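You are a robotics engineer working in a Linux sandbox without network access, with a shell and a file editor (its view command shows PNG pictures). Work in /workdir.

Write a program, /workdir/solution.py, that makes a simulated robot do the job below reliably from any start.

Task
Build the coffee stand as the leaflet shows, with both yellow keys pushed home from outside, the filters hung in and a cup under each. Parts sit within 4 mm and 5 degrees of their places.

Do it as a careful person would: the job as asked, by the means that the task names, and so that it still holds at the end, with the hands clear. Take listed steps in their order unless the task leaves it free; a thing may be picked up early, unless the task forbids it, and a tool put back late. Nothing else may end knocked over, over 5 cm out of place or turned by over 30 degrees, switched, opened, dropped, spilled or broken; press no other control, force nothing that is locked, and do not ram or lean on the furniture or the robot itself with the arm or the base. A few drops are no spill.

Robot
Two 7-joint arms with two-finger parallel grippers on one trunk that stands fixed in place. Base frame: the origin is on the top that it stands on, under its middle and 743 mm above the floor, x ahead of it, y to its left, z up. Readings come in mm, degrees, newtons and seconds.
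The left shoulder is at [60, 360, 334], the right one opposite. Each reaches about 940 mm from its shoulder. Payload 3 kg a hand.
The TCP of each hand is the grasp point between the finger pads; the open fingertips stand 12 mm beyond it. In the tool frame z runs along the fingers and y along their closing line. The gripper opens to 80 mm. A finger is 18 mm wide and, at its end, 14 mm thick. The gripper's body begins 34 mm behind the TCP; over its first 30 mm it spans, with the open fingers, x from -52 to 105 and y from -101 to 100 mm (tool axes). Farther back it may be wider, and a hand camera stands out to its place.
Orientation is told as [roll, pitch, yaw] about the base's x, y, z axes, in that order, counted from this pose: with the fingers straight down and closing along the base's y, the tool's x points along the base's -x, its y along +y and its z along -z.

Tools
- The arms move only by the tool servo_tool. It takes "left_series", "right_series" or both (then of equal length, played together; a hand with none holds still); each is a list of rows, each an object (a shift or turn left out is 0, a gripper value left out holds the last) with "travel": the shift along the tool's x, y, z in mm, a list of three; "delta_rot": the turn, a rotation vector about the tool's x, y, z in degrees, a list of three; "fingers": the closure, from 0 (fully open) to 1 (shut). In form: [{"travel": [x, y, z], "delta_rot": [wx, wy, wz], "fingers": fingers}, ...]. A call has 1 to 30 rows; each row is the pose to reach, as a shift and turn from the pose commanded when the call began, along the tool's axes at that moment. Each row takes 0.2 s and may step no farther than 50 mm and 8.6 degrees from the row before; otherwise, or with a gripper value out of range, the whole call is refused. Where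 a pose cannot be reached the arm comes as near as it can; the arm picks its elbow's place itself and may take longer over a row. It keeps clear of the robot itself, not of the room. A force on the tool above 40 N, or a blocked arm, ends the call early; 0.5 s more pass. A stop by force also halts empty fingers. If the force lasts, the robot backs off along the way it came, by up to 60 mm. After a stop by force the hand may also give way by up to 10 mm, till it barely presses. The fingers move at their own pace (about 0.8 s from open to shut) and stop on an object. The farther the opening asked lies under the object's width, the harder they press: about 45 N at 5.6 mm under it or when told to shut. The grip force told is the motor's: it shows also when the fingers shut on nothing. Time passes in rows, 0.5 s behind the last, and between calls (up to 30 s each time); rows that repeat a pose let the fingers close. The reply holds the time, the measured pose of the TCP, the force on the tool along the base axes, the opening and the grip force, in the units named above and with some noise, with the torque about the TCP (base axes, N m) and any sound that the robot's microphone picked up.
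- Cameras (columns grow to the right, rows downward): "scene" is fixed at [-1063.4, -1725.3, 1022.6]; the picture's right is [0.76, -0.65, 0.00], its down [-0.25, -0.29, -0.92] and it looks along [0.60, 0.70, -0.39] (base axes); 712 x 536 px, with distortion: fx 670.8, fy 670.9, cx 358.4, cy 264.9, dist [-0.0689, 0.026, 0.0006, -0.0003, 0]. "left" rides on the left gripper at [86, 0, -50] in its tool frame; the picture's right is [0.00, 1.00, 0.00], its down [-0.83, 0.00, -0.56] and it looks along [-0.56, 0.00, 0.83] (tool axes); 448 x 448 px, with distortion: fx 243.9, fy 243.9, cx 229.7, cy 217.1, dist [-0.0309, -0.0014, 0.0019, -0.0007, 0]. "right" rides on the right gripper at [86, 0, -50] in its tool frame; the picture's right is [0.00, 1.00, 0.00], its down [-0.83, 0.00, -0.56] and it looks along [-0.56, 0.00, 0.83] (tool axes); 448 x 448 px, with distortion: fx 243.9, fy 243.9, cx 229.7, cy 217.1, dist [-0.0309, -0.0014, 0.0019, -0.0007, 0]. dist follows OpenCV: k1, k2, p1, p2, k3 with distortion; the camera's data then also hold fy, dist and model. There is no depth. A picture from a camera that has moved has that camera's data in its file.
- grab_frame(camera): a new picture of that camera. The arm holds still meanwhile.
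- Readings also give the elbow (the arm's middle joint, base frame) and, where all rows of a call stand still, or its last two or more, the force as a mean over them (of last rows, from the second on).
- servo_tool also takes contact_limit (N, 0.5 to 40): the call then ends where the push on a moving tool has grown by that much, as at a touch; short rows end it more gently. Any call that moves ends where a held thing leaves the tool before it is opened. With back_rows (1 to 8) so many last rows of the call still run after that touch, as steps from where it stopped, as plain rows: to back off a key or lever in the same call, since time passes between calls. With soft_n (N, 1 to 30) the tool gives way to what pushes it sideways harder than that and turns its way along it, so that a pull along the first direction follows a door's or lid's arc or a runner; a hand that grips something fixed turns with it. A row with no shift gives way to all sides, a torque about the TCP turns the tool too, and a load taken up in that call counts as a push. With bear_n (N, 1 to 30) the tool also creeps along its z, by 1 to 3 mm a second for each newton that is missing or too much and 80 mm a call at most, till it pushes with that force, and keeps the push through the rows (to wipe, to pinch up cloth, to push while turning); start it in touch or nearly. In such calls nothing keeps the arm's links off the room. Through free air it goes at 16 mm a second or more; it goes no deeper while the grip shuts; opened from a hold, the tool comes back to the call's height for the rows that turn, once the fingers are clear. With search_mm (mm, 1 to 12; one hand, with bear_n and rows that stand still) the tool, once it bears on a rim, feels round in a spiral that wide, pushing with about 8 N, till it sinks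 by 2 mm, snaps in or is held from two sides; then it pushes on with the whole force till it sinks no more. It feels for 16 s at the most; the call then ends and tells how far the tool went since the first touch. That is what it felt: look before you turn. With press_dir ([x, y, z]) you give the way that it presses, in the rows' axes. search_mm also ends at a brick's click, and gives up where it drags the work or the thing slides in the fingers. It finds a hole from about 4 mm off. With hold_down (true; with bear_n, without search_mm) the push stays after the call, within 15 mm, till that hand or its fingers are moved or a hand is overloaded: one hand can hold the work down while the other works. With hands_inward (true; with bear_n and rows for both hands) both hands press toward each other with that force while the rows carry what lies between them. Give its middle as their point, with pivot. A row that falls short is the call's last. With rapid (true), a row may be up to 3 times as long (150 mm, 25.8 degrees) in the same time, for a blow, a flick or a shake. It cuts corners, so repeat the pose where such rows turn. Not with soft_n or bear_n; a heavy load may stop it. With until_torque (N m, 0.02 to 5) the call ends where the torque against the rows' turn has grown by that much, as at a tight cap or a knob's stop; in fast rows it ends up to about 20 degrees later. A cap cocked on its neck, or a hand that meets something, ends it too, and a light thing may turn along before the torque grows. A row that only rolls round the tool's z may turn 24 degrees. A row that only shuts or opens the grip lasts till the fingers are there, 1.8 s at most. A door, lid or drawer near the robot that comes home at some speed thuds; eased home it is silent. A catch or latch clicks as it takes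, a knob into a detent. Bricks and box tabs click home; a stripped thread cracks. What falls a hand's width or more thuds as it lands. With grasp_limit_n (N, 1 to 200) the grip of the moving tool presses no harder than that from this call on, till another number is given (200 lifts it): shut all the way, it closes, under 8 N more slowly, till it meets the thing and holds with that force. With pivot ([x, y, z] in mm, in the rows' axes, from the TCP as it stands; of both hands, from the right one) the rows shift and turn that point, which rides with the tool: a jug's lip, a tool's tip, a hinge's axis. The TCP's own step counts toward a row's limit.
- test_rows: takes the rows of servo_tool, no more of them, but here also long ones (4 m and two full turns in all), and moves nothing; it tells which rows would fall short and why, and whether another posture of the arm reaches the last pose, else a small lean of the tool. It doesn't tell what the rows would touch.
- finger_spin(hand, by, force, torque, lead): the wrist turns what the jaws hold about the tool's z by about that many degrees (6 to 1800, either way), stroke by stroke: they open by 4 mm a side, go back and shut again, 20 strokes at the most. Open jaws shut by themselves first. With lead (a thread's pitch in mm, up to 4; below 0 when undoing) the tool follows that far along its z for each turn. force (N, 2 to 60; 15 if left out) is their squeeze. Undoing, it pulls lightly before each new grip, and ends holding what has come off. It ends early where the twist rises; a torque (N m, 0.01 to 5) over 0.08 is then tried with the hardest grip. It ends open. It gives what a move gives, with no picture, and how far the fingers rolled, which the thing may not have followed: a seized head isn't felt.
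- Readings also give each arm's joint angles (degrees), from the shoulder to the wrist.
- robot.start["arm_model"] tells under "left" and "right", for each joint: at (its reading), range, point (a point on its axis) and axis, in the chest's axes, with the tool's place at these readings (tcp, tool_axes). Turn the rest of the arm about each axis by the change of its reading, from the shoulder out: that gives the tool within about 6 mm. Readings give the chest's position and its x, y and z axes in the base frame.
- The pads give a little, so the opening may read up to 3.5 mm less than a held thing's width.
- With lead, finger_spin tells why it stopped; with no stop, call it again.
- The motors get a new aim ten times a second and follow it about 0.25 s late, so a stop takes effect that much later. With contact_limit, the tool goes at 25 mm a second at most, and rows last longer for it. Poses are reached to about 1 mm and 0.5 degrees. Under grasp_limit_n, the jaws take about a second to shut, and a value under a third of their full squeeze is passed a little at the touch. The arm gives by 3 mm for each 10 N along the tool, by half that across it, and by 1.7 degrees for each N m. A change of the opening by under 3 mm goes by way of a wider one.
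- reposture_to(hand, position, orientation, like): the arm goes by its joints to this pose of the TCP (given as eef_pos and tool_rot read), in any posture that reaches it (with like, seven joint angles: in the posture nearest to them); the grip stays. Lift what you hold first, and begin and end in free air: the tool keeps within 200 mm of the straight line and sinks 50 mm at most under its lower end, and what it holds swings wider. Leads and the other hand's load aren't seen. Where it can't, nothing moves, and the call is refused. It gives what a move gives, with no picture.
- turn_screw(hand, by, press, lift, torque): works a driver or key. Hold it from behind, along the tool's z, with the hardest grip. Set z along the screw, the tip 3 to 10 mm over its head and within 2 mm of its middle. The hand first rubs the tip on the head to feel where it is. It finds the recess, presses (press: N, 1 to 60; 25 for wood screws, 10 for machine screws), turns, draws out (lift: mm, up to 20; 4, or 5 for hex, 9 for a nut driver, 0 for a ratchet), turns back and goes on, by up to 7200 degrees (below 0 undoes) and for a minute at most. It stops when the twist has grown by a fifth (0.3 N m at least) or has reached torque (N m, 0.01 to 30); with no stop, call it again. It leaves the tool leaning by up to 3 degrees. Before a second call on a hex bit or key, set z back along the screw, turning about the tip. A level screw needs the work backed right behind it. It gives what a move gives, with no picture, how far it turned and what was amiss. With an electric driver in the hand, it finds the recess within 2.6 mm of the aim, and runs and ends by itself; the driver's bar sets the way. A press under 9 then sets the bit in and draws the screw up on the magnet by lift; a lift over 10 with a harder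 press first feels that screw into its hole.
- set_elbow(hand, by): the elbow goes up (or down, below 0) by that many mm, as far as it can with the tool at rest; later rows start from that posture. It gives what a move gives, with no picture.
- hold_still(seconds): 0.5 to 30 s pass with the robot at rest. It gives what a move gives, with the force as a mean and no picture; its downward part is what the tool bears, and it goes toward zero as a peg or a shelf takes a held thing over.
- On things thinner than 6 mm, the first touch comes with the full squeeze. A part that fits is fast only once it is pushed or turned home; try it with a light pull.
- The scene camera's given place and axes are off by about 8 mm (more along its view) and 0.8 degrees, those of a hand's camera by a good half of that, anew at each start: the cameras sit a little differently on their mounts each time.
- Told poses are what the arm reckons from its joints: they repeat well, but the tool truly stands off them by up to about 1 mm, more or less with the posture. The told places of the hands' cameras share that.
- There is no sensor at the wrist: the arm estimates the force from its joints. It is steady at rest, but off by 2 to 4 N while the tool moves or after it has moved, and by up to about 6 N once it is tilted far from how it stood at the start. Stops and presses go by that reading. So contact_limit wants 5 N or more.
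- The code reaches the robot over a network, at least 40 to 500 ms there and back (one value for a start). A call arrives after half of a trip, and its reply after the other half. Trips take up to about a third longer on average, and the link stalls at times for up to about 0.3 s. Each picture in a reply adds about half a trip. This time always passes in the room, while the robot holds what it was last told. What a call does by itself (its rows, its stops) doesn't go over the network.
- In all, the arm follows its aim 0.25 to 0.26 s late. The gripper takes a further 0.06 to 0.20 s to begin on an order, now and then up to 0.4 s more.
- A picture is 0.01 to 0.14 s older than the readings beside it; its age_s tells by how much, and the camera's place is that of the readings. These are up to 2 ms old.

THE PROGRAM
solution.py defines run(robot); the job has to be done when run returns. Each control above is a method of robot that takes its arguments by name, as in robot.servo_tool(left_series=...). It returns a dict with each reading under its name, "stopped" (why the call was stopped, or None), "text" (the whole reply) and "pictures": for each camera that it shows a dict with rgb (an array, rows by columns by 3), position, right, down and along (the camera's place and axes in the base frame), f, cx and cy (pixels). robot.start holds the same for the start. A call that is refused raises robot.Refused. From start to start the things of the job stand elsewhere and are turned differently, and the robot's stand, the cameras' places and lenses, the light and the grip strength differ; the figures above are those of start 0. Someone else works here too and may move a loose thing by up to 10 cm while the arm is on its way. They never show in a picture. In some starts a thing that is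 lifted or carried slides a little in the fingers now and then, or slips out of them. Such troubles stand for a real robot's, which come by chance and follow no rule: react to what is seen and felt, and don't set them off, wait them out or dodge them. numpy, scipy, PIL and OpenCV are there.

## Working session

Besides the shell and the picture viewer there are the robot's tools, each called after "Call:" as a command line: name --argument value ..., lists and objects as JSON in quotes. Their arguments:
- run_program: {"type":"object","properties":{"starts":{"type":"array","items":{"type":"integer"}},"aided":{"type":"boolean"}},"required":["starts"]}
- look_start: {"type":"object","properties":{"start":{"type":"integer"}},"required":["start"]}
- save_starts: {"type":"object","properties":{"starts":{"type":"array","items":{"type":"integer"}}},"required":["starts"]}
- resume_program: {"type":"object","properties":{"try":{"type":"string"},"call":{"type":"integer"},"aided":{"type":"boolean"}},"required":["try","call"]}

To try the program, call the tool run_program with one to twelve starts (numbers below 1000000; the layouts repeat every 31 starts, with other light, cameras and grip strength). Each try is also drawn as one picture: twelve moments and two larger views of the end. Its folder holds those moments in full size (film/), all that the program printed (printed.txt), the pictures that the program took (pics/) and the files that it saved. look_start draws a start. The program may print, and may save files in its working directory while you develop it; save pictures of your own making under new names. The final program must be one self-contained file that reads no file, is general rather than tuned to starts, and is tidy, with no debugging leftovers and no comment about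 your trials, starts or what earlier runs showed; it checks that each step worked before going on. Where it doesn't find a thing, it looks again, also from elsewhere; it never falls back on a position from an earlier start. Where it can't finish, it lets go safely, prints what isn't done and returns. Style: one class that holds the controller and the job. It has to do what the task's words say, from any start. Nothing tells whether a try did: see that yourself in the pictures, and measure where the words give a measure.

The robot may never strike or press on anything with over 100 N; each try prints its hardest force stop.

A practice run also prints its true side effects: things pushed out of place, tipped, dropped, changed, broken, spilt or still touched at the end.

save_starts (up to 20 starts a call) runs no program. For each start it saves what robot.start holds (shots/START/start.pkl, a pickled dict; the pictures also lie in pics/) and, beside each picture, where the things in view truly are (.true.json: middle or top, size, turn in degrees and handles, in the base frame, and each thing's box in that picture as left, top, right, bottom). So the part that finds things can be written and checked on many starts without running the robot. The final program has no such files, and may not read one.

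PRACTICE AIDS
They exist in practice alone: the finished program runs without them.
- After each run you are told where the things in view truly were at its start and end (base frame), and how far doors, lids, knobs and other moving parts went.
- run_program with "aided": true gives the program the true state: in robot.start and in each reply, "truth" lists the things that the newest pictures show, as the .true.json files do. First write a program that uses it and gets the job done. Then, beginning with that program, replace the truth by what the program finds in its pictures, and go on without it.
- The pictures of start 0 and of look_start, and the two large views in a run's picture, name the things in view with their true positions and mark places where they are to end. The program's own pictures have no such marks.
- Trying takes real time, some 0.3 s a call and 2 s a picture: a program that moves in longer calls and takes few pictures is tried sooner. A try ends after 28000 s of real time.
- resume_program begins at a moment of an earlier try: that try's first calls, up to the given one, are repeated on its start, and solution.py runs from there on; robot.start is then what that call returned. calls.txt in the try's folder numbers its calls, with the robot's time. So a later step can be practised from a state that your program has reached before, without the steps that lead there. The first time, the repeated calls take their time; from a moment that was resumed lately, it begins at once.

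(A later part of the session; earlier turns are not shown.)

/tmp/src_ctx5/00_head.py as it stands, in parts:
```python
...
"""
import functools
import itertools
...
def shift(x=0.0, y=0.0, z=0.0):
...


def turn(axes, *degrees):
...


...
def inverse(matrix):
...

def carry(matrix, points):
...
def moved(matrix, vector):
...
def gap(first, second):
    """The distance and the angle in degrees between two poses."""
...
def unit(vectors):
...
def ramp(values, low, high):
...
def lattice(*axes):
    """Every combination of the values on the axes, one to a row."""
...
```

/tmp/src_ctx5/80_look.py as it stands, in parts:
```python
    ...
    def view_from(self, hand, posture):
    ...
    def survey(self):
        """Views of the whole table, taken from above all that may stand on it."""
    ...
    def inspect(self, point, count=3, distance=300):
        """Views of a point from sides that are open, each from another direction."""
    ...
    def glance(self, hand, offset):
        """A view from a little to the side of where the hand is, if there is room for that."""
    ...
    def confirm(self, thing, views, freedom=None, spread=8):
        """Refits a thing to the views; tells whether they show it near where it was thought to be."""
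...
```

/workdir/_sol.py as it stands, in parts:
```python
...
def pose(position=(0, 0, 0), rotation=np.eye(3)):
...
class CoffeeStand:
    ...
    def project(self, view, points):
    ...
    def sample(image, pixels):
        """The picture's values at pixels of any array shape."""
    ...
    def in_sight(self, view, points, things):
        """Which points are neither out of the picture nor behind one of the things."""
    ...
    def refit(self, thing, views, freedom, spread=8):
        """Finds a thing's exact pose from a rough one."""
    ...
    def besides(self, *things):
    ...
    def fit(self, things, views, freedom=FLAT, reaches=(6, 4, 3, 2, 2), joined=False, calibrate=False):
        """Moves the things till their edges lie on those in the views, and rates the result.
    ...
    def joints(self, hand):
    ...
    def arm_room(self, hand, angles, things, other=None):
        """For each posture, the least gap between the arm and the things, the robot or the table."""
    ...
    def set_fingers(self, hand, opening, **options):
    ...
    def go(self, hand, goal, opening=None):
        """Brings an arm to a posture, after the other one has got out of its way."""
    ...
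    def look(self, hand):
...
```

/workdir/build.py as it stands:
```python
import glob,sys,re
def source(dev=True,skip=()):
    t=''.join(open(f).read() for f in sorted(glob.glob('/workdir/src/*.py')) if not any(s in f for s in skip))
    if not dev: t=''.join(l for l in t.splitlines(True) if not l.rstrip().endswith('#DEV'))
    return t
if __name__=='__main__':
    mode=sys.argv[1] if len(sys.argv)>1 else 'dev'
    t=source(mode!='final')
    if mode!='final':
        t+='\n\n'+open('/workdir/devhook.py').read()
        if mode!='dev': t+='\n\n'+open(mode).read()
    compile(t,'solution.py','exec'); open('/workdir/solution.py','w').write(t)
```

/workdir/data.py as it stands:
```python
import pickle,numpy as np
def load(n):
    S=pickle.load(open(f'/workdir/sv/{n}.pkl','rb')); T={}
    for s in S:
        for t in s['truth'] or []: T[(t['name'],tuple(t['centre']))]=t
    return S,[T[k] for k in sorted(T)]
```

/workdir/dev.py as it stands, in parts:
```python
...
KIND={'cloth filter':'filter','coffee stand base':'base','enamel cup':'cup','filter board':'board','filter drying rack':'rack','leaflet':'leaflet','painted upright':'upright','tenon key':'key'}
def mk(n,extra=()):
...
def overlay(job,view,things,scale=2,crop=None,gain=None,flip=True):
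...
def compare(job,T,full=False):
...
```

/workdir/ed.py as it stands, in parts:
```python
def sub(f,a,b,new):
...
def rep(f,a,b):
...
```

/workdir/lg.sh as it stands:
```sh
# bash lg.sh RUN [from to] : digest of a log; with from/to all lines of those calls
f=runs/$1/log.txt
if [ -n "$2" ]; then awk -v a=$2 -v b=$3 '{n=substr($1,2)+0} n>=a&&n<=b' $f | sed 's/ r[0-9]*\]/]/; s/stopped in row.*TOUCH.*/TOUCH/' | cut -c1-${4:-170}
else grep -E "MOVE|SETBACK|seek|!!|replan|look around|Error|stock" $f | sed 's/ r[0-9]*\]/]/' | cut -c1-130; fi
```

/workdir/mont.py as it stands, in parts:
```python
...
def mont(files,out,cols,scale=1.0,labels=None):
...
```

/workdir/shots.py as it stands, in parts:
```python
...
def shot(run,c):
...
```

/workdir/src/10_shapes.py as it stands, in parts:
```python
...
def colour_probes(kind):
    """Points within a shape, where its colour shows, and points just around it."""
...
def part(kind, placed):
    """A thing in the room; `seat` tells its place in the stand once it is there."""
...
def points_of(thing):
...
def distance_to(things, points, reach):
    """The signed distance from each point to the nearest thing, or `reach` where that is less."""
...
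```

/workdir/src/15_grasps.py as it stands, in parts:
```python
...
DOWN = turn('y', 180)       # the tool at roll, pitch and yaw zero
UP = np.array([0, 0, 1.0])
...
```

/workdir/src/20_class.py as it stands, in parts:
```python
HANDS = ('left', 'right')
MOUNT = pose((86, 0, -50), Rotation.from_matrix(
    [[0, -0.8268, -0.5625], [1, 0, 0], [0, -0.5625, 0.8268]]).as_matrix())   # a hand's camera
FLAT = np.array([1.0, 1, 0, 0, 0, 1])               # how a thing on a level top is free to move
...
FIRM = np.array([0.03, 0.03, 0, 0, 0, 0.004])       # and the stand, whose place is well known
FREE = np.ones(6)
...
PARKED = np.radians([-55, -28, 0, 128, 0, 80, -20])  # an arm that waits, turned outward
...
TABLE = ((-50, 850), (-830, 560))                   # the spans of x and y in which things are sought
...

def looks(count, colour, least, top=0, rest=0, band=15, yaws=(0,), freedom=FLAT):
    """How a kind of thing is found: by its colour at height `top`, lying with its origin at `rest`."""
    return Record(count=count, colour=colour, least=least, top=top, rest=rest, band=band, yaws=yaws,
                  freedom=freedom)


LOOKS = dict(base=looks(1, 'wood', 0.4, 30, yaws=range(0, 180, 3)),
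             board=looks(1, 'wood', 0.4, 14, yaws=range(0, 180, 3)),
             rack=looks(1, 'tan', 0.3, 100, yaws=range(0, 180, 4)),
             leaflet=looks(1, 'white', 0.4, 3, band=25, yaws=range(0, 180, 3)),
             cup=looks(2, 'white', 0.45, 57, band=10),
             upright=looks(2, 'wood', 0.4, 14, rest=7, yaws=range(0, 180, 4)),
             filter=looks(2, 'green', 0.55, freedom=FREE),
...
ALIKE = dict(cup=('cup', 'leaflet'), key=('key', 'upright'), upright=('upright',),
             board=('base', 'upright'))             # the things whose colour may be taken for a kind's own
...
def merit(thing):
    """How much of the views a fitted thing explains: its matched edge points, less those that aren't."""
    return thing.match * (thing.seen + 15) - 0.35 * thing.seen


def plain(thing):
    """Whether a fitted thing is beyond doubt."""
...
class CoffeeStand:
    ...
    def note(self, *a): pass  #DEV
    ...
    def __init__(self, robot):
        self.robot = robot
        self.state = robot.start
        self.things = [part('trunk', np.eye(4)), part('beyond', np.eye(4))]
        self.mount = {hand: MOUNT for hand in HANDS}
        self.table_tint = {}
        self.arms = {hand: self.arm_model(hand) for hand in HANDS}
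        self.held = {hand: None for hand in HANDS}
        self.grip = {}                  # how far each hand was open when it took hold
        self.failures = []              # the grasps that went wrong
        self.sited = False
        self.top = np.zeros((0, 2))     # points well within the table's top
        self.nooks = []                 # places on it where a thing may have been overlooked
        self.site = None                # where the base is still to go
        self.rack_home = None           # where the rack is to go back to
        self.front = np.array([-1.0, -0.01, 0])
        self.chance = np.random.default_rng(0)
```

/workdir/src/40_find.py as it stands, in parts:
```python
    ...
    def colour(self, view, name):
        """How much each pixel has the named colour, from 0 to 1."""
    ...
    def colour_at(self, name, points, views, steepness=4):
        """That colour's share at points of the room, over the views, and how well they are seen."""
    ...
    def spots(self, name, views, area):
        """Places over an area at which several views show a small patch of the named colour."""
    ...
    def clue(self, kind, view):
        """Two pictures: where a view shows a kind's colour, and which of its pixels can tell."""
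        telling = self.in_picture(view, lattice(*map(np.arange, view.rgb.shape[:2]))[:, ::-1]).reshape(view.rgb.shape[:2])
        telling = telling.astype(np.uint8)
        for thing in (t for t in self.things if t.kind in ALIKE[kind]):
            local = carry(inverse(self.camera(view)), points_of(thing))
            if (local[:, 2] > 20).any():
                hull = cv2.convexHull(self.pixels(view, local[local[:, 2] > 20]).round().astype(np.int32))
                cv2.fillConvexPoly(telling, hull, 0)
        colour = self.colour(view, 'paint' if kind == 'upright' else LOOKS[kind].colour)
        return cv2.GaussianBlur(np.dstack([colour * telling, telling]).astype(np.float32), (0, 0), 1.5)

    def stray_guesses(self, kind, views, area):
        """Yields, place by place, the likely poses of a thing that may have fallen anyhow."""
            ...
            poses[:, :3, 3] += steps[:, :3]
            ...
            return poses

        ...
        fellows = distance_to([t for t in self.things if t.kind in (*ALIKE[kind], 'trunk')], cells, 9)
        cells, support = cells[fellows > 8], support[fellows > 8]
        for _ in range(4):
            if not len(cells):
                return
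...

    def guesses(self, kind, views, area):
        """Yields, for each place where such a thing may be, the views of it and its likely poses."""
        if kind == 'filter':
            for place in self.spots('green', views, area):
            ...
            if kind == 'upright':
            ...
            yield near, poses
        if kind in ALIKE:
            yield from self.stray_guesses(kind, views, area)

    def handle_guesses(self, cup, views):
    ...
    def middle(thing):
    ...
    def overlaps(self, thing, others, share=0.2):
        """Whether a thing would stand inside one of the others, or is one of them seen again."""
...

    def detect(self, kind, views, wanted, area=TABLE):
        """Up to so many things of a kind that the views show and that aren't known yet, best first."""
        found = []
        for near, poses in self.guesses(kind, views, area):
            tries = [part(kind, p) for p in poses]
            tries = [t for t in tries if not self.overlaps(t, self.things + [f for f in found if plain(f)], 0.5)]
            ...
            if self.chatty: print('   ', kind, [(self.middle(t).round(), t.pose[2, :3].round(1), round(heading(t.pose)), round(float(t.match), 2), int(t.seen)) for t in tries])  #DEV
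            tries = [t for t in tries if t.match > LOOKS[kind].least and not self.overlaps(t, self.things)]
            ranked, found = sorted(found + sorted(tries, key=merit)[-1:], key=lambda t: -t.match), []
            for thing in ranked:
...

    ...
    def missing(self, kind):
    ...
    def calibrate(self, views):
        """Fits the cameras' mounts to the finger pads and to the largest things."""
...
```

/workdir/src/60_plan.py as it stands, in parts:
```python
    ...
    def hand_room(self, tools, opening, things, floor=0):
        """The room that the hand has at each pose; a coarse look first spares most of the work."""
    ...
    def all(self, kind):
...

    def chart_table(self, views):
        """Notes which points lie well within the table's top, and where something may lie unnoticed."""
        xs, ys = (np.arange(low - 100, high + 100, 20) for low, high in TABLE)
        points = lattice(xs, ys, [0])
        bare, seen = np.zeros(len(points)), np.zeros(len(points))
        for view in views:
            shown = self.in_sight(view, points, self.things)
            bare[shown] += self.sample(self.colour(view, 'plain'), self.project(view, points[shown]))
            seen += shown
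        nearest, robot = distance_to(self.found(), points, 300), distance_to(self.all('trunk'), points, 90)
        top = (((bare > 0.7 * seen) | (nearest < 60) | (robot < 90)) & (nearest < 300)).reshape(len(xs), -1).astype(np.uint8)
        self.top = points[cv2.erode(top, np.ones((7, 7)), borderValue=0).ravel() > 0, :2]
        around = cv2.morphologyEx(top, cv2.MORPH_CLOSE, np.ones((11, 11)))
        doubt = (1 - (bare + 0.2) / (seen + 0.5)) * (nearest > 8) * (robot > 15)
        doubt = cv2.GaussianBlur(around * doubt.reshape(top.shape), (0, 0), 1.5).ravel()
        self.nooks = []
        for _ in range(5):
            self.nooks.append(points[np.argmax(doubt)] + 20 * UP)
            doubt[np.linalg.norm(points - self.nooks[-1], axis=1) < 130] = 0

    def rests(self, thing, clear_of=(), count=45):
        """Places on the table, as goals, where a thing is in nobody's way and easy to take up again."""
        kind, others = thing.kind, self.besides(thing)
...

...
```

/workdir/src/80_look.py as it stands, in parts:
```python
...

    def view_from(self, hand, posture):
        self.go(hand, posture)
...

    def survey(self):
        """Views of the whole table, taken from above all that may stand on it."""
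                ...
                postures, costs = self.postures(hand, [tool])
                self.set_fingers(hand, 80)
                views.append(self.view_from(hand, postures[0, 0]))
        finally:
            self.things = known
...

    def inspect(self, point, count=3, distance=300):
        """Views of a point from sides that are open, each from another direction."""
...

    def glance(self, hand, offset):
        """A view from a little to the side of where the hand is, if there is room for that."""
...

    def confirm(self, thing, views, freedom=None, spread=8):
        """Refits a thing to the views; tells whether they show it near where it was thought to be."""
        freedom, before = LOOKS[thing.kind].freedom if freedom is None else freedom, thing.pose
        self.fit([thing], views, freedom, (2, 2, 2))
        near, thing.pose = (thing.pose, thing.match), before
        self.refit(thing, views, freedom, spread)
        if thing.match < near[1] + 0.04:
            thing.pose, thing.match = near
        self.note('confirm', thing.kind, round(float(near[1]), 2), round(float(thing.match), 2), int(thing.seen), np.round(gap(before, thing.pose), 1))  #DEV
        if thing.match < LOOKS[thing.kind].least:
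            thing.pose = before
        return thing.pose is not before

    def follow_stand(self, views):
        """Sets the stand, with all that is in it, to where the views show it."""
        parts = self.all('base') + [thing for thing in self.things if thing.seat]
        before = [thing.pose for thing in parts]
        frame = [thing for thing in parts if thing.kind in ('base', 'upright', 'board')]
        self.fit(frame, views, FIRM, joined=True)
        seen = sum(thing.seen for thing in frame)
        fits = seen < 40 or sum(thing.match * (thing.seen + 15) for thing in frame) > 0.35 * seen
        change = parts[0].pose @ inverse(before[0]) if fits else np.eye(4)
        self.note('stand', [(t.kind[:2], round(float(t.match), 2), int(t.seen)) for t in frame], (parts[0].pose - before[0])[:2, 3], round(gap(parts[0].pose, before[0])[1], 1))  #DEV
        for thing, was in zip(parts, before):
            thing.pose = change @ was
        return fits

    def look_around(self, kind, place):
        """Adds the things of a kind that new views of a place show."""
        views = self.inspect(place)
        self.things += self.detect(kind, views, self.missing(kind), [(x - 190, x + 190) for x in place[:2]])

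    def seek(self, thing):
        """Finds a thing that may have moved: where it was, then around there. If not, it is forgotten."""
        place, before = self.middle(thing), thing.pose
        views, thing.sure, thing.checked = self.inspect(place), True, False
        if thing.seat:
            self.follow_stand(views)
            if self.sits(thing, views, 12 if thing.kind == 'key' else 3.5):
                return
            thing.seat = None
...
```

```bash
cd /workdir; cat > t5.py <<'E'
from dev import *
ns=[int(a) for a in sys.argv[1:]] or range(31)
for n in ns:
    job,V,T=mk(n); job.chatty=len(ns)==1; t0=time.time(); job.calibrate(V)
    for kind in LOOKS:
        job.things += job.detect(kind, V, job.missing(kind)) if job.missing(kind) else []
    print(n,'%.0fs'%(time.time()-t0),compare(job,T),'keys',[round(float(k.match),2) for k in job.all('key')],flush=True)
if len(ns)==1: mont([overlay(job,V[i],job.things,1.4) for i in (0,1,3,5,6,7)],'v/a.png',3)
E
cat > t23.py <<'E'
"""t23.py RUN kind call.. : detect a kind in those shots"""
from shots import *
def views(run,calls):
    S=[shot(run,c) for c in calls]; job=S[0][0]
    return job,[s[1] for s in S],[t for s in S for t in s[2]['truth'] or []]
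if __name__=='__main__':
    run,kind=sys.argv[1:3]; job,V,T=views(run,map(int,sys.argv[3:])); job.chatty=True
    lost=[t for t in job.all(kind) if not t.sure] or [t for t in job.all(kind) if not t.seat]
    c=job.middle(lost[0]); job.things=job.besides(lost[0]); t0=time.time()
    f=job.detect(kind,V,1,[(x-190,x+190) for x in c[:2]]); job.things+=f
    print('%.1fs'%(time.time()-t0),c,[(job.middle(t),t.pose[2,:3],t.match) for t in f],{(tuple(t['centre']),t['yaw'],t['tilt']) for t in T if KIND[t['name']]==kind})
    if f: c=job.middle(f[0])
    mont([overlay(job,v,f,3,(c,70)) for v in V],'v/m.png',3)
E
python3 t23.py 015_start17 cup 199 202 204; bash lg.sh 015_start12 528 541 | grep look;  python3 t5.py 14
```

```text
    cup [(array([ 621., -304.,   29.]), array([-0., -0.,  1.]), -44, 0.24, 344), (array([ 609., -287.,   29.]), array([0., 0., 1.]), 112, 0.25, 336)]
    cup [(array([ 699., -207.,   29.]), array([ 0., -0.,  1.]), -2, 0.13, 85)]
    cup [(array([ 649., -206.,   29.]), array([ 0., -0.,  1.]), -2, 0.11, 154), (array([ 623., -192.,   29.]), array([-0., -0.,  1.]), -138, 0.11, 127)]
    cup [(array([ 582., -268.,   29.]), array([ 0., -0.,  1.]), -84, 0.22, 371), (array([ 578., -247.,   29.]), array([0., 0., 1.]), 107, 0.21, 342)]
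    cup [(array([ 440., -192.,   29.]), array([ 0., -0.,  1.]), -179, 0.13, 160), (array([ 423., -173.,   29.]), array([-0., -0.,  1.]), 167, 0.14, 104)]
    cup [(array([ 670., -298.,   29.]), array([ 0., -0.,  1.]), -146, 0.13, 140), (array([ 664., -291.,   29.]), array([-0., -0.,  1.]), 139, 0.17, 139)]
    cup [(array([ 720., -201.,   29.]), array([-0.,  0.,  1.]), 22, 0.2, 63)]
    cup [(array([ 623., -295.,   29.]), array([-0.,  0.,  1.]), 12, 0.25, 323), (array([ 623., -297.,   29.]), array([-0., -0.,  1.]), 2, 0.25, 324)]
    cup [(array([ 388., -186.,   29.]), array([-0.,  0.,  1.]), 73, 0.26, 89), (array([ 375., -196.,   29.]), array([0., 0., 1.]), 172, 0.28, 92)]
    cup [(array([ 606., -305.,   29.]), array([ 0., -0.,  1.]), -132, 0.24, 366), (array([ 620., -299.,   23.]), array([-0.5,  0.9, -0.1]), -7, 0.62, 314), (array([ 617., -301.,   23.]), array([-0.5, -0.8,  0. ]), -105, 0.34, 237), (array([ 618., -303.,   23.]), array([-0.5,  0.8,  0. ]), -102, 0.32, 255), (array([ 604., -296.,   21.]), array([-0.7, -0.7, -0.1]), 168, 0.6, 311), (array([ 602., -297.,   23.]), array([-0.5, -0.8, -0. ]), 171, 0.48, 324)]
    cup [(array([ 614., -287.,   29.]), array([0., 0., 1.]), 84, 0.26, 335), (array([ 617., -303.,   23.]), array([-0.5,  0.8,  0. ]), -101, 0.34, 261), (array([ 622., -286.,   23.]), array([-0.5, -0.8, -0. ]), 77, 0.33, 235), (array([ 617., -298.,   23.]), array([-0.5, -0.8,  0. ]), 2, 0.45, 212), (array([ 618., -303.,   23.]), array([-0.5,  0.8, -0. ]), -103, 0.31, 251), (array([ 624., -313.,   29.]), array([0., 0., 1.]), -146, 0.21, 317)]
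    cup [(array([ 624., -287.,   23.]), array([-0.5, -0.8,  0. ]), 60, 0.29, 206), (array([ 642., -314.,   29.]), array([ 0., -0.,  1.]), -37, 0.19, 289), (array([ 633., -318.,   29.]), array([0., 0., 1.]), -90, 0.21, 307), (array([ 623., -310.,   29.]), array([-0., -0., -1.]), -160, 0.23, 227), (array([ 612., -306.,   29.]), array([ 0.,  0., -1.]), -137, 0.25, 249), (array([ 633., -318.,   29.]), array([ 0., -0.,  1.]), -90, 0.2, 309)]
    cup [(array([ 559., -445.,   23.]), array([-0.5, -0.8,  0. ]), 92, 0.12, 299), (array([ 560., -448.,   23.]), array([-0.5,  0.8,  0. ]), 92, 0.1, 307), (array([ 561., -467.,   23.]), array([-0.5, -0.8,  0. ]), -88, 0.1, 307), (array([ 561., -443.,   23.]), array([-0.5, -0.8, -0. ]), -89, 0.09, 305), (array([ 566., -445.,   29.]), array([-0.,  0.,  1.]), -47, 0.08, 469), (array([ 560., -462.,   23.]), array([-0.5,  0.8, -0. ]), -91, 0.11, 297)]
7.0s [ 577.04 -371.79   29.  ] [(array([ 619.58, -299.07,   23.2 ]), array([-0.52,  0.85, -0.06]), np.float64(0.6169711637641884))] {((621.0, -299.0, 21.0), -9.0, 88), ((551.0, 444.0, 29.0), 62.0, 0)}
[534 955s]   look r
[538 963s]   look l
[541 967s]   look l
    base [(array([ 301., -262.,   15.]), array([-0., -0.,  1.]), 109, 0.73, 543)]
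    board [(array([194., -17.,   7.]), array([ 0., -0.,  1.]), 50, 0.85, 693)]
    rack [(array([ 587., -465.,   50.]), array([-0., -0.,  1.]), 48, 0.8, 425)]
    leaflet [(array([581.,  36., 131.]), array([ 0., -0.,  1.]), 45, 0.58, 259), (array([584.,  43., 131.]), array([ 0., -0.,  1.]), -132, 0.23, 149)]
    leaflet [(array([ 637., -742.,  131.]), array([0., 0., 1.]), 135, 0.31, 28), (array([ 668., -762.,  131.]), array([ 0., -0.,  1.]), -37, 0.09, 162)]
    leaflet [(array([565., 195., 131.]), array([ 0., -0.,  1.]), 131, 0.28, 153), (array([576., 183., 131.]), array([ 0., -0.,  1.]), -47, 0.27, 228)]
    leaflet [(array([793.,  97., 131.]), array([0., 0., 1.]), 159, 0.0, 0), (array([793.,  97., 131.]), array([0., 0., 1.]), -21, 0.0, 0)]
    leaflet [(array([ 538., -732.,  131.]), array([0., 0., 1.]), 87, 0.07, 98), (array([ 539., -706.,  131.]), array([ 0., -0.,  1.]), -92, 0.09, 297)]
    leaflet [(array([456., 160., 131.]), array([-0.,  0.,  1.]), 45, 0.33, 451), (array([473., 143., 131.]), array([0., 0., 1.]), -134, 0.22, 375)]
    leaflet [(array([ 244., -453.,  131.]), array([0., 0., 1.]), 78, 0.17, 249), (array([ 249., -454.,  131.]), array([-0.,  0.,  1.]), -102, 0.19, 291)]
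    leaflet [(array([786., -13., 131.]), array([-0.,  0.,  1.]), 147, 0.01, 6), (array([776.,  -1., 131.]), array([ 0., -0.,  1.]), -32, 0.19, 36)]
    leaflet [(array([ 303., -552.,  131.]), array([0., 0., 1.]), 45, 0.22, 303), (array([ 301., -553.,  131.]), array([-0.,  0.,  1.]), -141, 0.12, 356)]
    leaflet [(array([ 330., -436.,  131.]), array([ 0., -0.,  1.]), 87, 0.21, 259), (array([ 353., -444.,  131.]), array([0., 0., 1.]), -88, 0.13, 398)]
    leaflet [(array([ 523., -823.,  131.]), array([0., 0., 1.]), 33, 0.17, 44), (array([ 522., -829.,  131.]), array([0., 0., 1.]), -142, 0.09, 85)]
    leaflet [(array([474.,  17., 131.]), array([-0.,  0.,  1.]), 173, 0.18, 367), (array([475.,  21., 131.]), array([ 0., -0.,  1.]), -6, 0.13, 554)]
    cup [(array([391., -84.,  29.]), array([-0., -0.,  1.]), 33, 0.57, 466), (array([376., -81.,  29.]), array([-0.,  0.,  1.]), 126, 0.52, 478)]
    cup [(array([ 482., -146.,   29.]), array([0., 0., 1.]), -72, 0.58, 475), (array([ 482., -146.,   29.]), array([0., 0., 1.]), -72, 0.58, 474)]
    cup [(array([ 260., -400.,   29.]), array([ 0., -0.,  1.]), -39, 0.12, 477), (array([ 256., -391.,   29.]), array([0., 0., 1.]), 80, 0.11, 469)]
    cup [(array([188., 340.,  29.]), array([-0.,  0.,  1.]), -48, 0.15, 230), (array([191., 342.,  29.]), array([0., 0., 1.]), -44, 0.18, 229)]
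    cup []
    cup [(array([112., 368.,  29.]), array([0., 0., 1.]), 73, 0.23, 84), (array([139., 359.,  29.]), array([-0.,  0.,  1.]), -28, 0.16, 133)]
    cup []
    cup [(array([835., 454.,  29.]), array([-0., -0.,  1.]), -140, 0.33, 90), (array([837., 456.,  29.]), array([-0.,  0.,  1.]), 152, 0.27, 80)]
    cup []
    cup []
    cup [(array([164., 316.,  29.]), array([-0.,  0.,  1.]), 117, 0.16, 267), (array([190., 322.,  29.]), array([ 0., -0.,  1.]), -20, 0.17, 270)]
    cup [(array([729., 573.,  29.]), array([ 0., -0.,  1.]), -69, 0.34, 48), (array([729., 576.,  29.]), array([ 0., -0.,  1.]), -60, 0.33, 44)]
    cup [(array([ 488., -130.,   29.]), array([ 0.,  0., -1.]), 37, 0.64, 323), (array([ 490., -132.,   29.]), array([ 0.,  0., -1.]), 26, 0.64, 323), (array([ 487., -141.,   23.]), array([-0.5,  0.8, -0. ]), -45, 0.42, 387), (array([ 477., -132.,   23.]), array([-0.5, -0.8,  0. ]), 124, 0.36, 412), (array([ 482., -146.,   29.]), array([0., 0., 1.]), -72, 0.57, 470), (array([ 469., -125.,   23.]), array([-0.5,  0.8,  0. ]), 130, 0.36, 299)]
    cup [(array([383., -87.,  23.]), array([-0.5, -0.8, -0. ]), 101, 0.39, 331), (array([382., -88.,  23.]), array([-0.5,  0.8,  0. ]), 109, 0.35, 257), (array([374., -90.,  23.]), array([-0.5,  0.8, -0. ]), 178, 0.4, 325), (array([390., -88.,  23.]), array([-0.5,  0.8, -0. ]), 3, 0.36, 349), (array([ 388., -101.,   23.]), array([-0.5, -0.8, -0. ]), -60, 0.33, 273), (array([373., -92.,  29.]), array([-0.,  0.,  1.]), -165, 0.5, 403)]
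    cup [(array([ 246., -379.,   23.]), array([-0.5, -0.8, -0. ]), -73, 0.2, 296), (array([ 238., -359.,   23.]), array([-0.5, -0.8,  0. ]), 106, 0.17, 272), (array([ 245., -379.,   23.]), array([-0.5, -0.8, -0. ]), -73, 0.19, 299), (array([ 248., -364.,   29.]), array([ 0., -0., -1.]), -38, 0.13, 271), (array([ 240., -368.,   23.]), array([-0.5, -0.8,  0. ]), 107, 0.16, 277), (array([ 252., -369.,   29.]), array([-0.,  0.,  1.]), -44, 0.12, 465)]
    cup [(array([ 489., -131.,   29.]), array([ 0.,  0., -1.]), 34, 0.65, 323), (array([ 491., -137.,   29.]), array([ 0., -0., -1.]), -6, 0.66, 325), (array([ 486., -128.,   29.]), array([ 0.,  0., -1.]), 56, 0.63, 325), (array([ 488., -146.,   23.]), array([-0.5,  0.8,  0. ]), -53, 0.38, 395), (array([ 477., -133.,   23.]), array([-0.5, -0.8,  0. ]), 126, 0.36, 403), (array([ 482., -146.,   29.]), array([0., 0., 1.]), -72, 0.57, 475)]
    upright [(array([164., 111.,   7.]), array([ 0., -0.,  1.]), 42, 0.9, 667), (array([164., 111.,   7.]), array([-0.,  0.,  1.]), -138, 0.65, 657)]
    upright [(array([ 508., -386.,    7.]), array([0., 0., 1.]), 47, 0.62, 686), (array([ 508., -386.,    7.]), array([-0., -0.,  1.]), -134, 0.5, 694)]
    filter [(array([ 446., -475.,   25.]), array([-0.2, -0.9,  0.3]), 44, 0.66, 650), (array([ 446., -475.,   25.]), array([-0.2, -0.9,  0.3]), 44, 0.66, 647), (array([ 446., -474.,   25.]), array([-0.2, -0.9,  0.3]), 44, 0.67, 651)]
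    filter []
    filter [(array([ 668., -252.,  244.]), array([-0.4,  0.7,  0.6]), -70, 0.32, 77), (array([ 675., -235.,  243.]), array([-0.5,  0.7,  0.4]), -53, 0.31, 63), (array([ 675., -246.,  246.]), array([-0.6,  0.8,  0.3]), -67, 0.41, 84)]
    filter [(array([ 683., -118.,  154.]), array([-0. , -0.9, -0.3]), -101, 0.38, 109), (array([ 748., -149.,  153.]), array([0.3, 1. , 0. ]), -131, 0.51, 68), (array([ 708., -136.,  113.]), array([0.4, 0.4, 0.8]), -115, 0.38, 165)]
    filter [(array([160., 447., 156.]), array([ 1., -0.,  0.]), -116, 0.24, 122), (array([220., 445., 236.]), array([-1. ,  0. ,  0.1]), 176, 0.23, 37), (array([149., 490., 255.]), array([-1. , -0.1,  0.1]), -72, 0.04, 15)]
    filter []
    filter [(array([-52., 250.,  90.]), array([ 0.2, -0.9, -0.4]), -107, 0.24, 11), (array([-36., 216.,  63.]), array([0.6, 0.5, 0.6]), -137, 0.28, 20), (array([-80., 282.,  90.]), array([ 0.5, -0.9,  0.1]), -118, 0.21, 6)]
    key [(array([ 600., -205.,   11.]), array([ 0., -0., -1.]), 24, 0.68, 185), (array([ 601., -205.,   11.]), array([ 0., -0.,  1.]), 25, 0.78, 188), (array([ 570., -220.,   11.]), array([-0.,  0., -1.]), -152, 0.55, 191), (array([ 586., -212.,   27.]), array([ 1., -0.,  0.]), -71, 0.52, 185), (array([ 570., -220.,   11.]), array([-0.,  0., -1.]), -152, 0.55, 192), (array([ 600., -205.,   11.]), array([ 0., -0.,  1.]), 24, 0.77, 190)]
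    key [(array([433., -15.,   8.]), array([-0., -1.,  0.]), 143, 0.61, 194), (array([435.,  -9.,  11.]), array([-0., -0., -1.]), 140, 0.65, 188), (array([435.,  -9.,  11.]), array([0., 0., 1.]), 138, 0.83, 199), (array([434., -13.,   8.]), array([-0.,  1., -0.]), 136, 0.58, 185), (array([435.,  -9.,  11.]), array([-0., -0., -1.]), 140, 0.64, 188), (array([459., -33.,  11.]), array([ 0.,  0., -1.]), -49, 0.58, 187)]
14 20s !!fi 346.3/1/0.67 keys [0.83, 0.78]
```

```bash
cd /workdir; python3 t23.py 015_start17 cup 199 202 204 | tail -1; cp v/m.png v/a.png; python3 t23.py 015_start12 key 534 538 541 | cut -c1-400; python3 -c "
import cv2,numpy as np
cv2.imwrite('v/m.png',np.vstack([cv2.imread('v/a.png'),cv2.imread('v/m.png')]))"
```

```text
7.0s [ 577.04 -371.79   29.  ] [(array([ 619.58, -299.07,   23.2 ]), array([-0.52,  0.85, -0.06]), np.float64(0.6169711637641884))] {((621.0, -299.0, 21.0), -9.0, 88), ((551.0, 444.0, 29.0), 62.0, 0)}
    key [(array([729., 129.,  92.]), array([-0.2,  0.1,  1. ]), 140, 0.51, 33), (array([736., 126., 100.]), array([ 0.9, -0.3, -0.4]), -177, 0.47, 41), (array([741., 139.,  57.]), array([ 1., -0.,  0.]), 49, 0.35, 36), (array([756., 130., 111.]), array([-0.,  0., -1.]), -12, 0.41, 39), (array([730., 137., 113.]), array([ 1. , -0.2, -0.1]), -107, 0.51, 38), (array([728., 153., 113.]), array([0.8, 0
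    key [(array([522., 353., 244.]), array([ 0.1,  0.3, -0.9]), 155, 0.73, 109), (array([545., 344., 237.]), array([ 0. , -0.2,  1. ]), -22, 0.69, 117), (array([534., 339., 235.]), array([ 0.2,  0.2, -1. ]), 159, 0.68, 111), (array([550., 342., 248.]), array([ 0.3, -0.9, -0.2]), -18, 0.72, 110), (array([554., 318., 236.]), array([0.2, 0.2, 1. ]), -101, 0.71, 110), (array([550., 343., 236.]), array
    key [(array([626., 441., 109.]), array([-0.1,  0.8, -0.6]), -170, 0.27, 34), (array([641., 470., 116.]), array([ 0.9, -0.2,  0.4]), 109, 0.27, 12), (array([631., 430., 108.]), array([ 0.4, -0.4, -0.8]), -137, 0.37, 23), (array([636., 445., 123.]), array([ 0.9, -0.3,  0.4]), 88, 0.26, 18), (array([624., 443., 123.]), array([ 0.8,  0.5, -0.3]), 114, 0.3, 15), (array([615., 405., 128.]), array([-
    key [(array([761., 192., 108.]), array([-0.,  1., -0.]), 150, 0.44, 25), (array([770., 164.,  41.]), array([0., 0., 1.]), -1, 0.24, 60), (array([751., 154.,   8.]), array([-0., -1.,  0.]), -150, 0.2, 74), (array([737., 191.,  95.]), array([-0.1, -0.9, -0.5]), -126, 0.35, 72), (array([747., 159.,  77.]), array([ 0.1, -1. ,  0.3]), -91, 0.53, 74), (array([749., 197., 111.]), array([-0.,  0.,  1.
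1.5s [549.2  307.93  20.7 ] [(array([550.41, 343.35, 235.91]), array([-0.05,  0.99,  0.14]), np.float64(0.7042364544338651))] {((354.0, -225.0, 225.0), -89.0, 0), ((256.0, 356.0, 8.0), -23.0, 90)}
```

View /workdir/v/m.png

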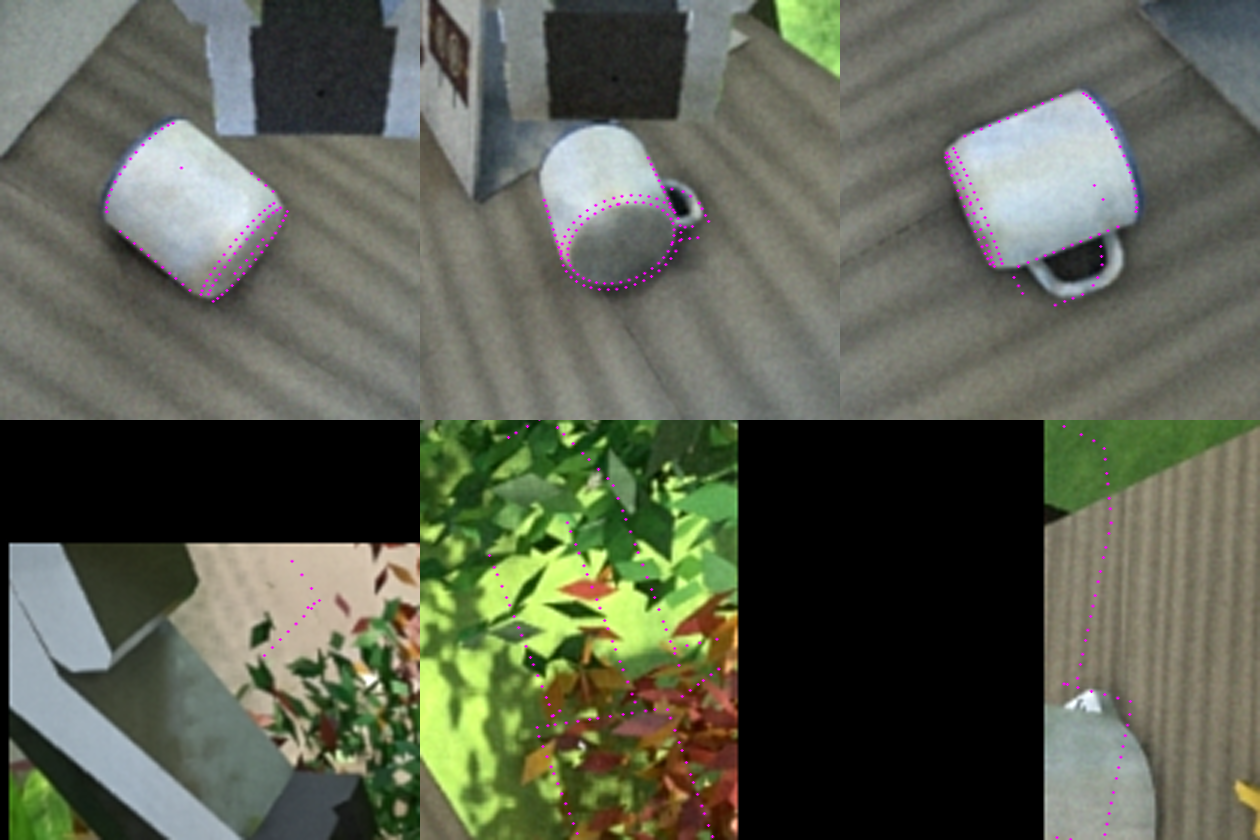

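```bash
cd /workdir; python3 - <<'E'
from ed import *
rep('40_find.py',"""        cells, support = cells[fellows > 8], support[fellows > 8]
""","""        borne = (fellows > 8) & ((cells[:, 2] < 60) | (distance_to(self.found(), cells, 40) < size / 3 + 5))
        cells, support = cells[borne], support[borne]
""")
rep('40_find.py',"distance_to(self.found(), cells, 40) < size / 3 + 5","distance_to(self.found(), cells, size) < size / 3")
rep('40_find.py',"""            tries = [t for t in tries if t.match > LOOKS[kind].least and not self.overlaps(t, self.things)]
""","""            tries = [t for t in tries if self.credible(t, near) and not self.overlaps(t, self.things)]
""")
rep('40_find.py',"    def detect(self",'''    def credible(self, thing, views):
        """Whether a fitted thing matches the views, has its colour, and rests on something."""
        if thing.kind not in ALIKE or thing.match < LOOKS[thing.kind].least:
            return thing.match >= LOOKS[thing.kind].least
        points = points_of(thing)
        share = self.colour_at(LOOKS[thing.kind].mark, carry(thing.pose, colour_probes(thing.kind)[0]), views, 0)[0]
        return share.mean() > 0.2 and min(points[:, 2].min(), distance_to(self.besides(thing), points, 9).min()) < 7

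    def detect(self''')
rep('40_find.py',"self.colour(view, 'paint' if kind == 'upright' else LOOKS[kind].colour)","self.colour(view, LOOKS[kind].mark)")
rep('20_class.py','''def looks(count, colour, least, top=0, rest=0, band=15, yaws=(0,), freedom=FLAT):
    """How a kind of thing is found: by its colour at height `top`, lying with its origin at `rest`."""
    return Record(count=count, colour=colour, least=least, top=top, rest=rest, band=band, yaws=yaws,
                  freedom=freedom)''','''def looks(count, colour, least, top=0, rest=0, band=15, yaws=(0,), freedom=FLAT, mark=None):
    """How a kind of thing is found: by its colour at height `top`, lying with its origin at `rest`.

    At `least` that share of its edges has to show. Its `mark` is the colour that tells it from others.
    """
    return Record(count=count, colour=colour, least=least, top=top, rest=rest, band=band, yaws=yaws,
                  freedom=freedom, mark=mark or colour)''')
rep('20_class.py',"rest=7, yaws=range(0, 180, 4)),","rest=7, yaws=range(0, 180, 4), mark='paint'),")
rep('40_find.py',"""    def guesses(self, kind, views, area):
        \"\"\"Yields, for each place where such a thing may be, the views of it and its likely poses.\"\"\"
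""","""    def guesses(self, kind, views, area):
        \"\"\"Yields, for each place where such a thing may lie as usual, the views of it and its likely poses.\"\"\"
""")
rep('40_find.py',"""        if kind in ALIKE:
            yield from self.stray_guesses(kind, views, area)
""","")
rep('40_find.py','''    def detect(self, kind, views, wanted, area=TABLE):
        """Up to so many things of a kind that the views show and that aren't known yet, best first."""
        found = []
        for near, poses in self.guesses(kind, views, area):
''','''    def detect(self, kind, views, wanted, area=TABLE, fallen=False):
        """Up to so many things of a kind that the views show and that aren't known yet, best first."""
        found, guesses = [], itertools.islice(self.guesses(kind, views, area), 4 if fallen else None)
        if kind in ALIKE and (fallen or kind == 'key'):
            guesses = itertools.chain(guesses, self.stray_guesses(kind, views, area))
        for near, poses in guesses:
''')
rep('40_find.py',"sorted(found + sorted(tries, key=merit)[-1:], key=lambda t: -t.match), []","sorted(found + sorted(tries, key=merit)[-1:], key=lambda t: -(merit(t) if fallen else t.match)), []")
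rep('20_class.py',"""    return thing.match * (thing.seen + 15) - 0.35 * thing.seen
""","""    return (thing.match * (thing.seen + 15) - 0.35 * thing.seen) * (0.8 if thing.pose[2, 2] < -0.7 else 1)
""")
rep('20_class.py',"less those that aren't.\"\"\"","less those that aren't.\n\n    Upside down, which is rare, it counts less.\n    \"\"\"")

# ---------------------------------------------------------------- looking
sub('80_look.py','    def inspect(self','    def glance(self','''    def inspect(self, point, distance=300):
        """Yields views of a point from sides that are open, each from another direction."""
        eyes = [pose(point) @ turn('zyz', roll, slant, around) @ DOWN @ shift(z=-distance)
                for slant, step in ((8, 120), (25, 45), (42, 45)) for around in range(0, 360, step)
                for roll in range(0, 360, 60)]
        tools = np.array([eye @ inverse(MOUNT) for eye in eyes])
        tools = tools[(tools[:, 2, 2] < -0.7) & (self.hand_room(tools, 80, self.things) > 14)]
        options = []
        for hand in HANDS if len(tools) else ():
            postures, costs = (each[:, 0] for each in self.postures(hand, tools))
            fine = (costs < np.inf) & (self.arm_room(hand, postures, self.things, PARKED) > 15)
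            for tool, posture, cost in zip(tools[fine], postures[fine], costs[fine]):
                eye = (tool @ MOUNT)[:3, 3]
                hidden = distance_to(self.things, np.linspace(point, eye, 30)[6:], 15).min() < 12
                options.append(Record(hand=hand, posture=posture, way=unit(eye - point), cost=cost + 4 * hidden))
        for _ in range(min(len(options), 9)):
            options.sort(key=lambda o: -o.cost - 0.5 * np.abs(o.posture - self.joints(o.hand)).max())
            best = options.pop()
            try:
                self.go(best.hand, best.posture, 80)
            except Setback:
                continue
            yield self.look(best.hand)
            for option in options:
                option.cost += 4 * ramp(option.way @ best.way, 0.8, 0.98)

''')
sub('80_look.py','    def view_from(self','    def survey(self','')
rep('80_look.py',"""                self.set_fingers(hand, 80)
                views.append(self.view_from(hand, postures[0, 0]))
""","""                with contextlib.suppress(Setback):
                    self.go(hand, postures[0, 0], 80)
                    views.append(self.look(hand))
""")
rep('00_head.py',"import functools","import contextlib\nimport functools")
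sub('80_look.py','    def confirm(self',None,'''    def confirm(self, thing, views, freedom=None, spread=8):
        """Refits a thing to the views; tells whether they show it near where it was thought to be."""
        freedom, before = LOOKS[thing.kind].freedom if freedom is None else freedom, thing.pose
        self.fit([thing], views, freedom, (2, 2, 2))
        best, thing.pose = copy.copy(thing), before
        self.refit(thing, views, freedom, spread)
        if thing.match > best.match + 0.04:
            best = copy.copy(thing)
        for guess in self.handle_guesses(best, views) if thing.kind == 'cup' and before[2, 2] > 0.9 else ():
            if gap(guess, best.pose)[1] > 6:
                thing.pose = guess
                self.fit([thing], views, freedom, (3, 2, 2))
                best = copy.copy(thing) if merit(thing) > merit(best) + 8 else best
        self.note('confirm', thing.kind, round(float(best.match), 2), int(best.seen), np.round(gap(before, best.pose), 1))  #DEV
        shown = best.match >= LOOKS[thing.kind].least
        thing.pose, thing.match, thing.seen = best.pose if shown else before, best.match, best.seen
        return shown

    def stand_seen(self, views, kinds=('base', 'board')):
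        """The stand's pose as the views show it, which evens out the arm's own error; None if it has moved."""
        frame = [t for t in self.things if t.kind in kinds and (t.seat or t.kind == 'base')]
        known, stand = [thing.pose for thing in frame], self.stand()
        self.fit(frame, views, FIRM, joined=True)
        change = frame[0].pose @ inverse(known[0])
        for thing, placed in zip(frame, known):
            thing.pose = placed
        seen = sum(thing.seen for thing in frame)
        self.note('stand', [(t.kind[:2], round(float(t.match), 2), int(t.seen)) for t in frame], (change @ stand - stand)[:2, 3], round(gap(change, np.eye(4))[1], 1))  #DEV
        if seen > 60 and sum(thing.match * (thing.seen + 15) for thing in frame) < 0.3 * seen:
            self.all('base')[0].sure = False
            return None
        self.all('base')[0].sure &= bool(gap(change @ stand, stand)[0] < 2.5)
        return change @ stand if seen > 30 else stand

    def sits(self, thing, views):
        """Whether the views show a part in its seat. A key that is not yet squeezed home may stand out."""
        stand = self.stand_seen(views)
        seat = thing.pose = (self.stand() if stand is None else stand) @ thing.seat.place
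        loose_key = thing.kind == 'key' and not thing.checked
        shown = self.confirm(thing, views, FREE, 12 if loose_key else 4)
        distance, angle = np.linalg.norm(self.middle(thing) - self.middle(part(thing.kind, seat))), gap(thing.pose, seat)[1]
        self.note('sits', thing.kind, shown, round(distance, 1), round(angle, 1))  #DEV
        fine = shown and (distance < 16 if loose_key else distance < 3.5 and angle < (4.5 if thing.seat.final else 10))
        if fine or not shown:
            thing.pose = self.stand() @ thing.seat.place
        return fine

    def stays(self, thing, views):
        """Whether the views clearly show a thing about where it was thought to be."""
        if thing.seat:
            return self.sits(thing, views) and thing.seen > 50
        return self.confirm(thing, views, spread=14) and plain(thing) and self.credible(thing, views)

    def recognise(self, thing, views, area):
        """Whether the views show a thing where it was, or else anywhere in an area; it is put there."""
        if self.stays(thing, views):
            return True
        others = self.things = self.besides(thing)
        found = self.detect(thing.kind, views, 1, area, fallen=True)
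        self.things = others + [thing]
        for again in found:
            thing.pose, thing.match = again.pose, again.match
        if thing.seat and found and gap(thing.pose, self.stand() @ thing.seat.place)[0] < 2.5:
            return True
        thing.seat = None if found else thing.seat
        return bool(found)

    def seek(self, thing):
        """Finds a thing that may have moved, from more and more sides; if not, it is forgotten. Returns the views."""
        place, before, views = self.middle(thing), thing.pose, []
        thing.sure, thing.checked, shown = True, False, False
        for distance, reach in ((300, 190), (430, 400)):
            views += itertools.islice(self.inspect(place, distance), 3)
            thing.pose = before
            if shown := self.recognise(thing, views, [(x - reach, x + reach) for x in place[:2]]):
                break
        if shown and np.linalg.norm(self.middle(thing) - place) > 150:
            views += itertools.islice(self.inspect(self.middle(thing)), 2)
            shown = self.recognise(thing, views, [(x - 120, x + 120) for x in self.middle(thing)[:2]])
        self.note('seek', thing.kind, shown, self.middle(thing), thing.pose[2, :3], round(float(thing.match), 2), bool(thing.seat))  #DEV
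        if not shown:
            self.things = self.besides(thing)
        elif thing.kind == 'base':
            thing.pose = thing.pose @ turn('z', 180 * (gap(thing.pose, before)[1] > 90))
            self.sited &= gap(thing.pose, before)[0] < 25
            for inside in (t for t in self.things if t.seat):
                inside.pose = self.stand() @ inside.seat.place
        return views

    def make_sure(self):
        """Looks for all the things that may have moved."""
        views = []
        for thing in sorted(self.found(), key=lambda t: (t.kind != 'base', bool(t.seat), t.match)):
            if not thing.sure:
                thing.sure = True
                if thing.kind == 'base' or not (views and self.stays(thing, views)):
                    views = self.seek(thing)

    def take_stock(self):
        """Looks over the whole table for the things that aren't known yet, and then into its nooks."""
        views = self.survey()
        if not self.table_tint:
            self.calibrate(views)
        for fallen, kind in itertools.product((False, True), LOOKS):
            self.things += self.detect(kind, views, self.missing(kind), fallen=fallen) if self.missing(kind) else []
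        nooks = self.chart_table(views)
        self.note('stock', [(t.kind, self.middle(t).round(), round(float(t.match), 2)) for t in self.found()], nooks)  #DEV
        for kind in filter(self.missing, LOOKS):
            hints = self.spots(LOOKS[kind].colour, views, TABLE) if kind in ('key', 'filter') else []
            hints = [hint for hint in hints if distance_to(self.all(kind), hint[None], 20)[0] > 15]
            for place in hints[:2] + nooks:
                if self.missing(kind):
                    self.note('look around', kind, place)  #DEV
                    near = list(itertools.islice(self.inspect(place), 3))
                    self.things += self.detect(kind, near, self.missing(kind), [(x - 190, x + 190) for x in place[:2]], True)
''')
rep('00_head.py',"import functools","import copy\nimport functools")
sub('60_plan.py',"    def chart_table","    def rests(",'''    def chart_table(self, views):
        """Notes which points lie well within the table's top; returns nooks where a thing may lie unnoticed."""
        xs, ys = (np.arange(low - 100, high + 100, 20) for low, high in TABLE)
        points = lattice(xs, ys, [0])
        bare, seen = np.zeros(len(points)), np.zeros(len(points))
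        for view in views:
            shown = self.in_sight(view, points, self.things)
            bare[shown] += self.sample(self.colour(view, 'plain'), self.project(view, points[shown]))
            seen += shown
        nearest, robot = distance_to(self.found(), points, 300), distance_to(self.all('trunk'), points, 90)
        top = (((bare > 0.7 * seen) | (nearest < 60) | (robot < 90)) & (nearest < 300)).reshape(len(xs), -1).astype(np.uint8)
        if not len(self.top):
            self.top = points[cv2.erode(top, np.ones((7, 7)), borderValue=0).ravel() > 0, :2]
        within = cv2.erode(cv2.morphologyEx(top, cv2.MORPH_CLOSE, np.ones((7, 7))), np.ones((5, 5)), borderValue=0)
        doubt = np.exp(-bare / 2) * (nearest > 4) * (robot > 10) * (points[:, 0] > 40)
        doubt, nooks = cv2.GaussianBlur(within * doubt.reshape(top.shape), (0, 0), 1.5).ravel(), []
        for _ in range(4):
            nooks.append(points[np.argmax(doubt)] + 20 * UP)
            doubt[np.linalg.norm(points - nooks[-1], axis=1) < 180] = 0
        return nooks

''')
rep('20_class.py',"        self.nooks = []                 # places on it where a thing may have been overlooked\n","")
E
cat > t24.py <<'E'
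from dev import *
for n in map(int,sys.argv[1:]):
    job,V,T=mk(n); job.things,job.mount,job.table_tint,top=pickle.load(open(f'sv/full{n}.pkl','rb'))
    print(n,np.array(job.chart_table(V)).round().tolist(),job.top.min(0),job.top.max(0),[(t.kind,job.middle(t)[:2].round().tolist()) for t in job.things if t.kind in('rack','leaflet')])
E
python3 t24.py 1 7 12 17
```

```text
1 [[250.0, -690.0, 20.0], [70.0, -710.0, 20.0], [150.0, -870.0, 20.0], [70.0, -530.0, 20.0]] [ -90. -870.] [730. 430.] [('rack', [189.0, -563.0]), ('leaflet', [644.0, -200.0])]
7 [[310.0, -690.0, 20.0], [90.0, -570.0, 20.0], [110.0, -830.0, 20.0], [670.0, 190.0, 20.0]] [ -90. -830.] [750. 450.] [('rack', [232.0, -551.0]), ('leaflet', [651.0, -225.0])]
12 [[190.0, -590.0, 20.0], [250.0, -370.0, 20.0], [130.0, 470.0, 20.0], [270.0, 590.0, 20.0]] [ -90. -770.] [750. 530.] [('rack', [346.0, -482.0]), ('leaflet', [649.0, -87.0])]
17 [[210.0, -530.0, 20.0], [670.0, 270.0, 20.0], [130.0, -810.0, 20.0], [110.0, 470.0, 20.0]] [ -50. -690.] [750. 570.] [('rack', [281.0, -383.0]), ('leaflet', [646.0, 7.0])]
```

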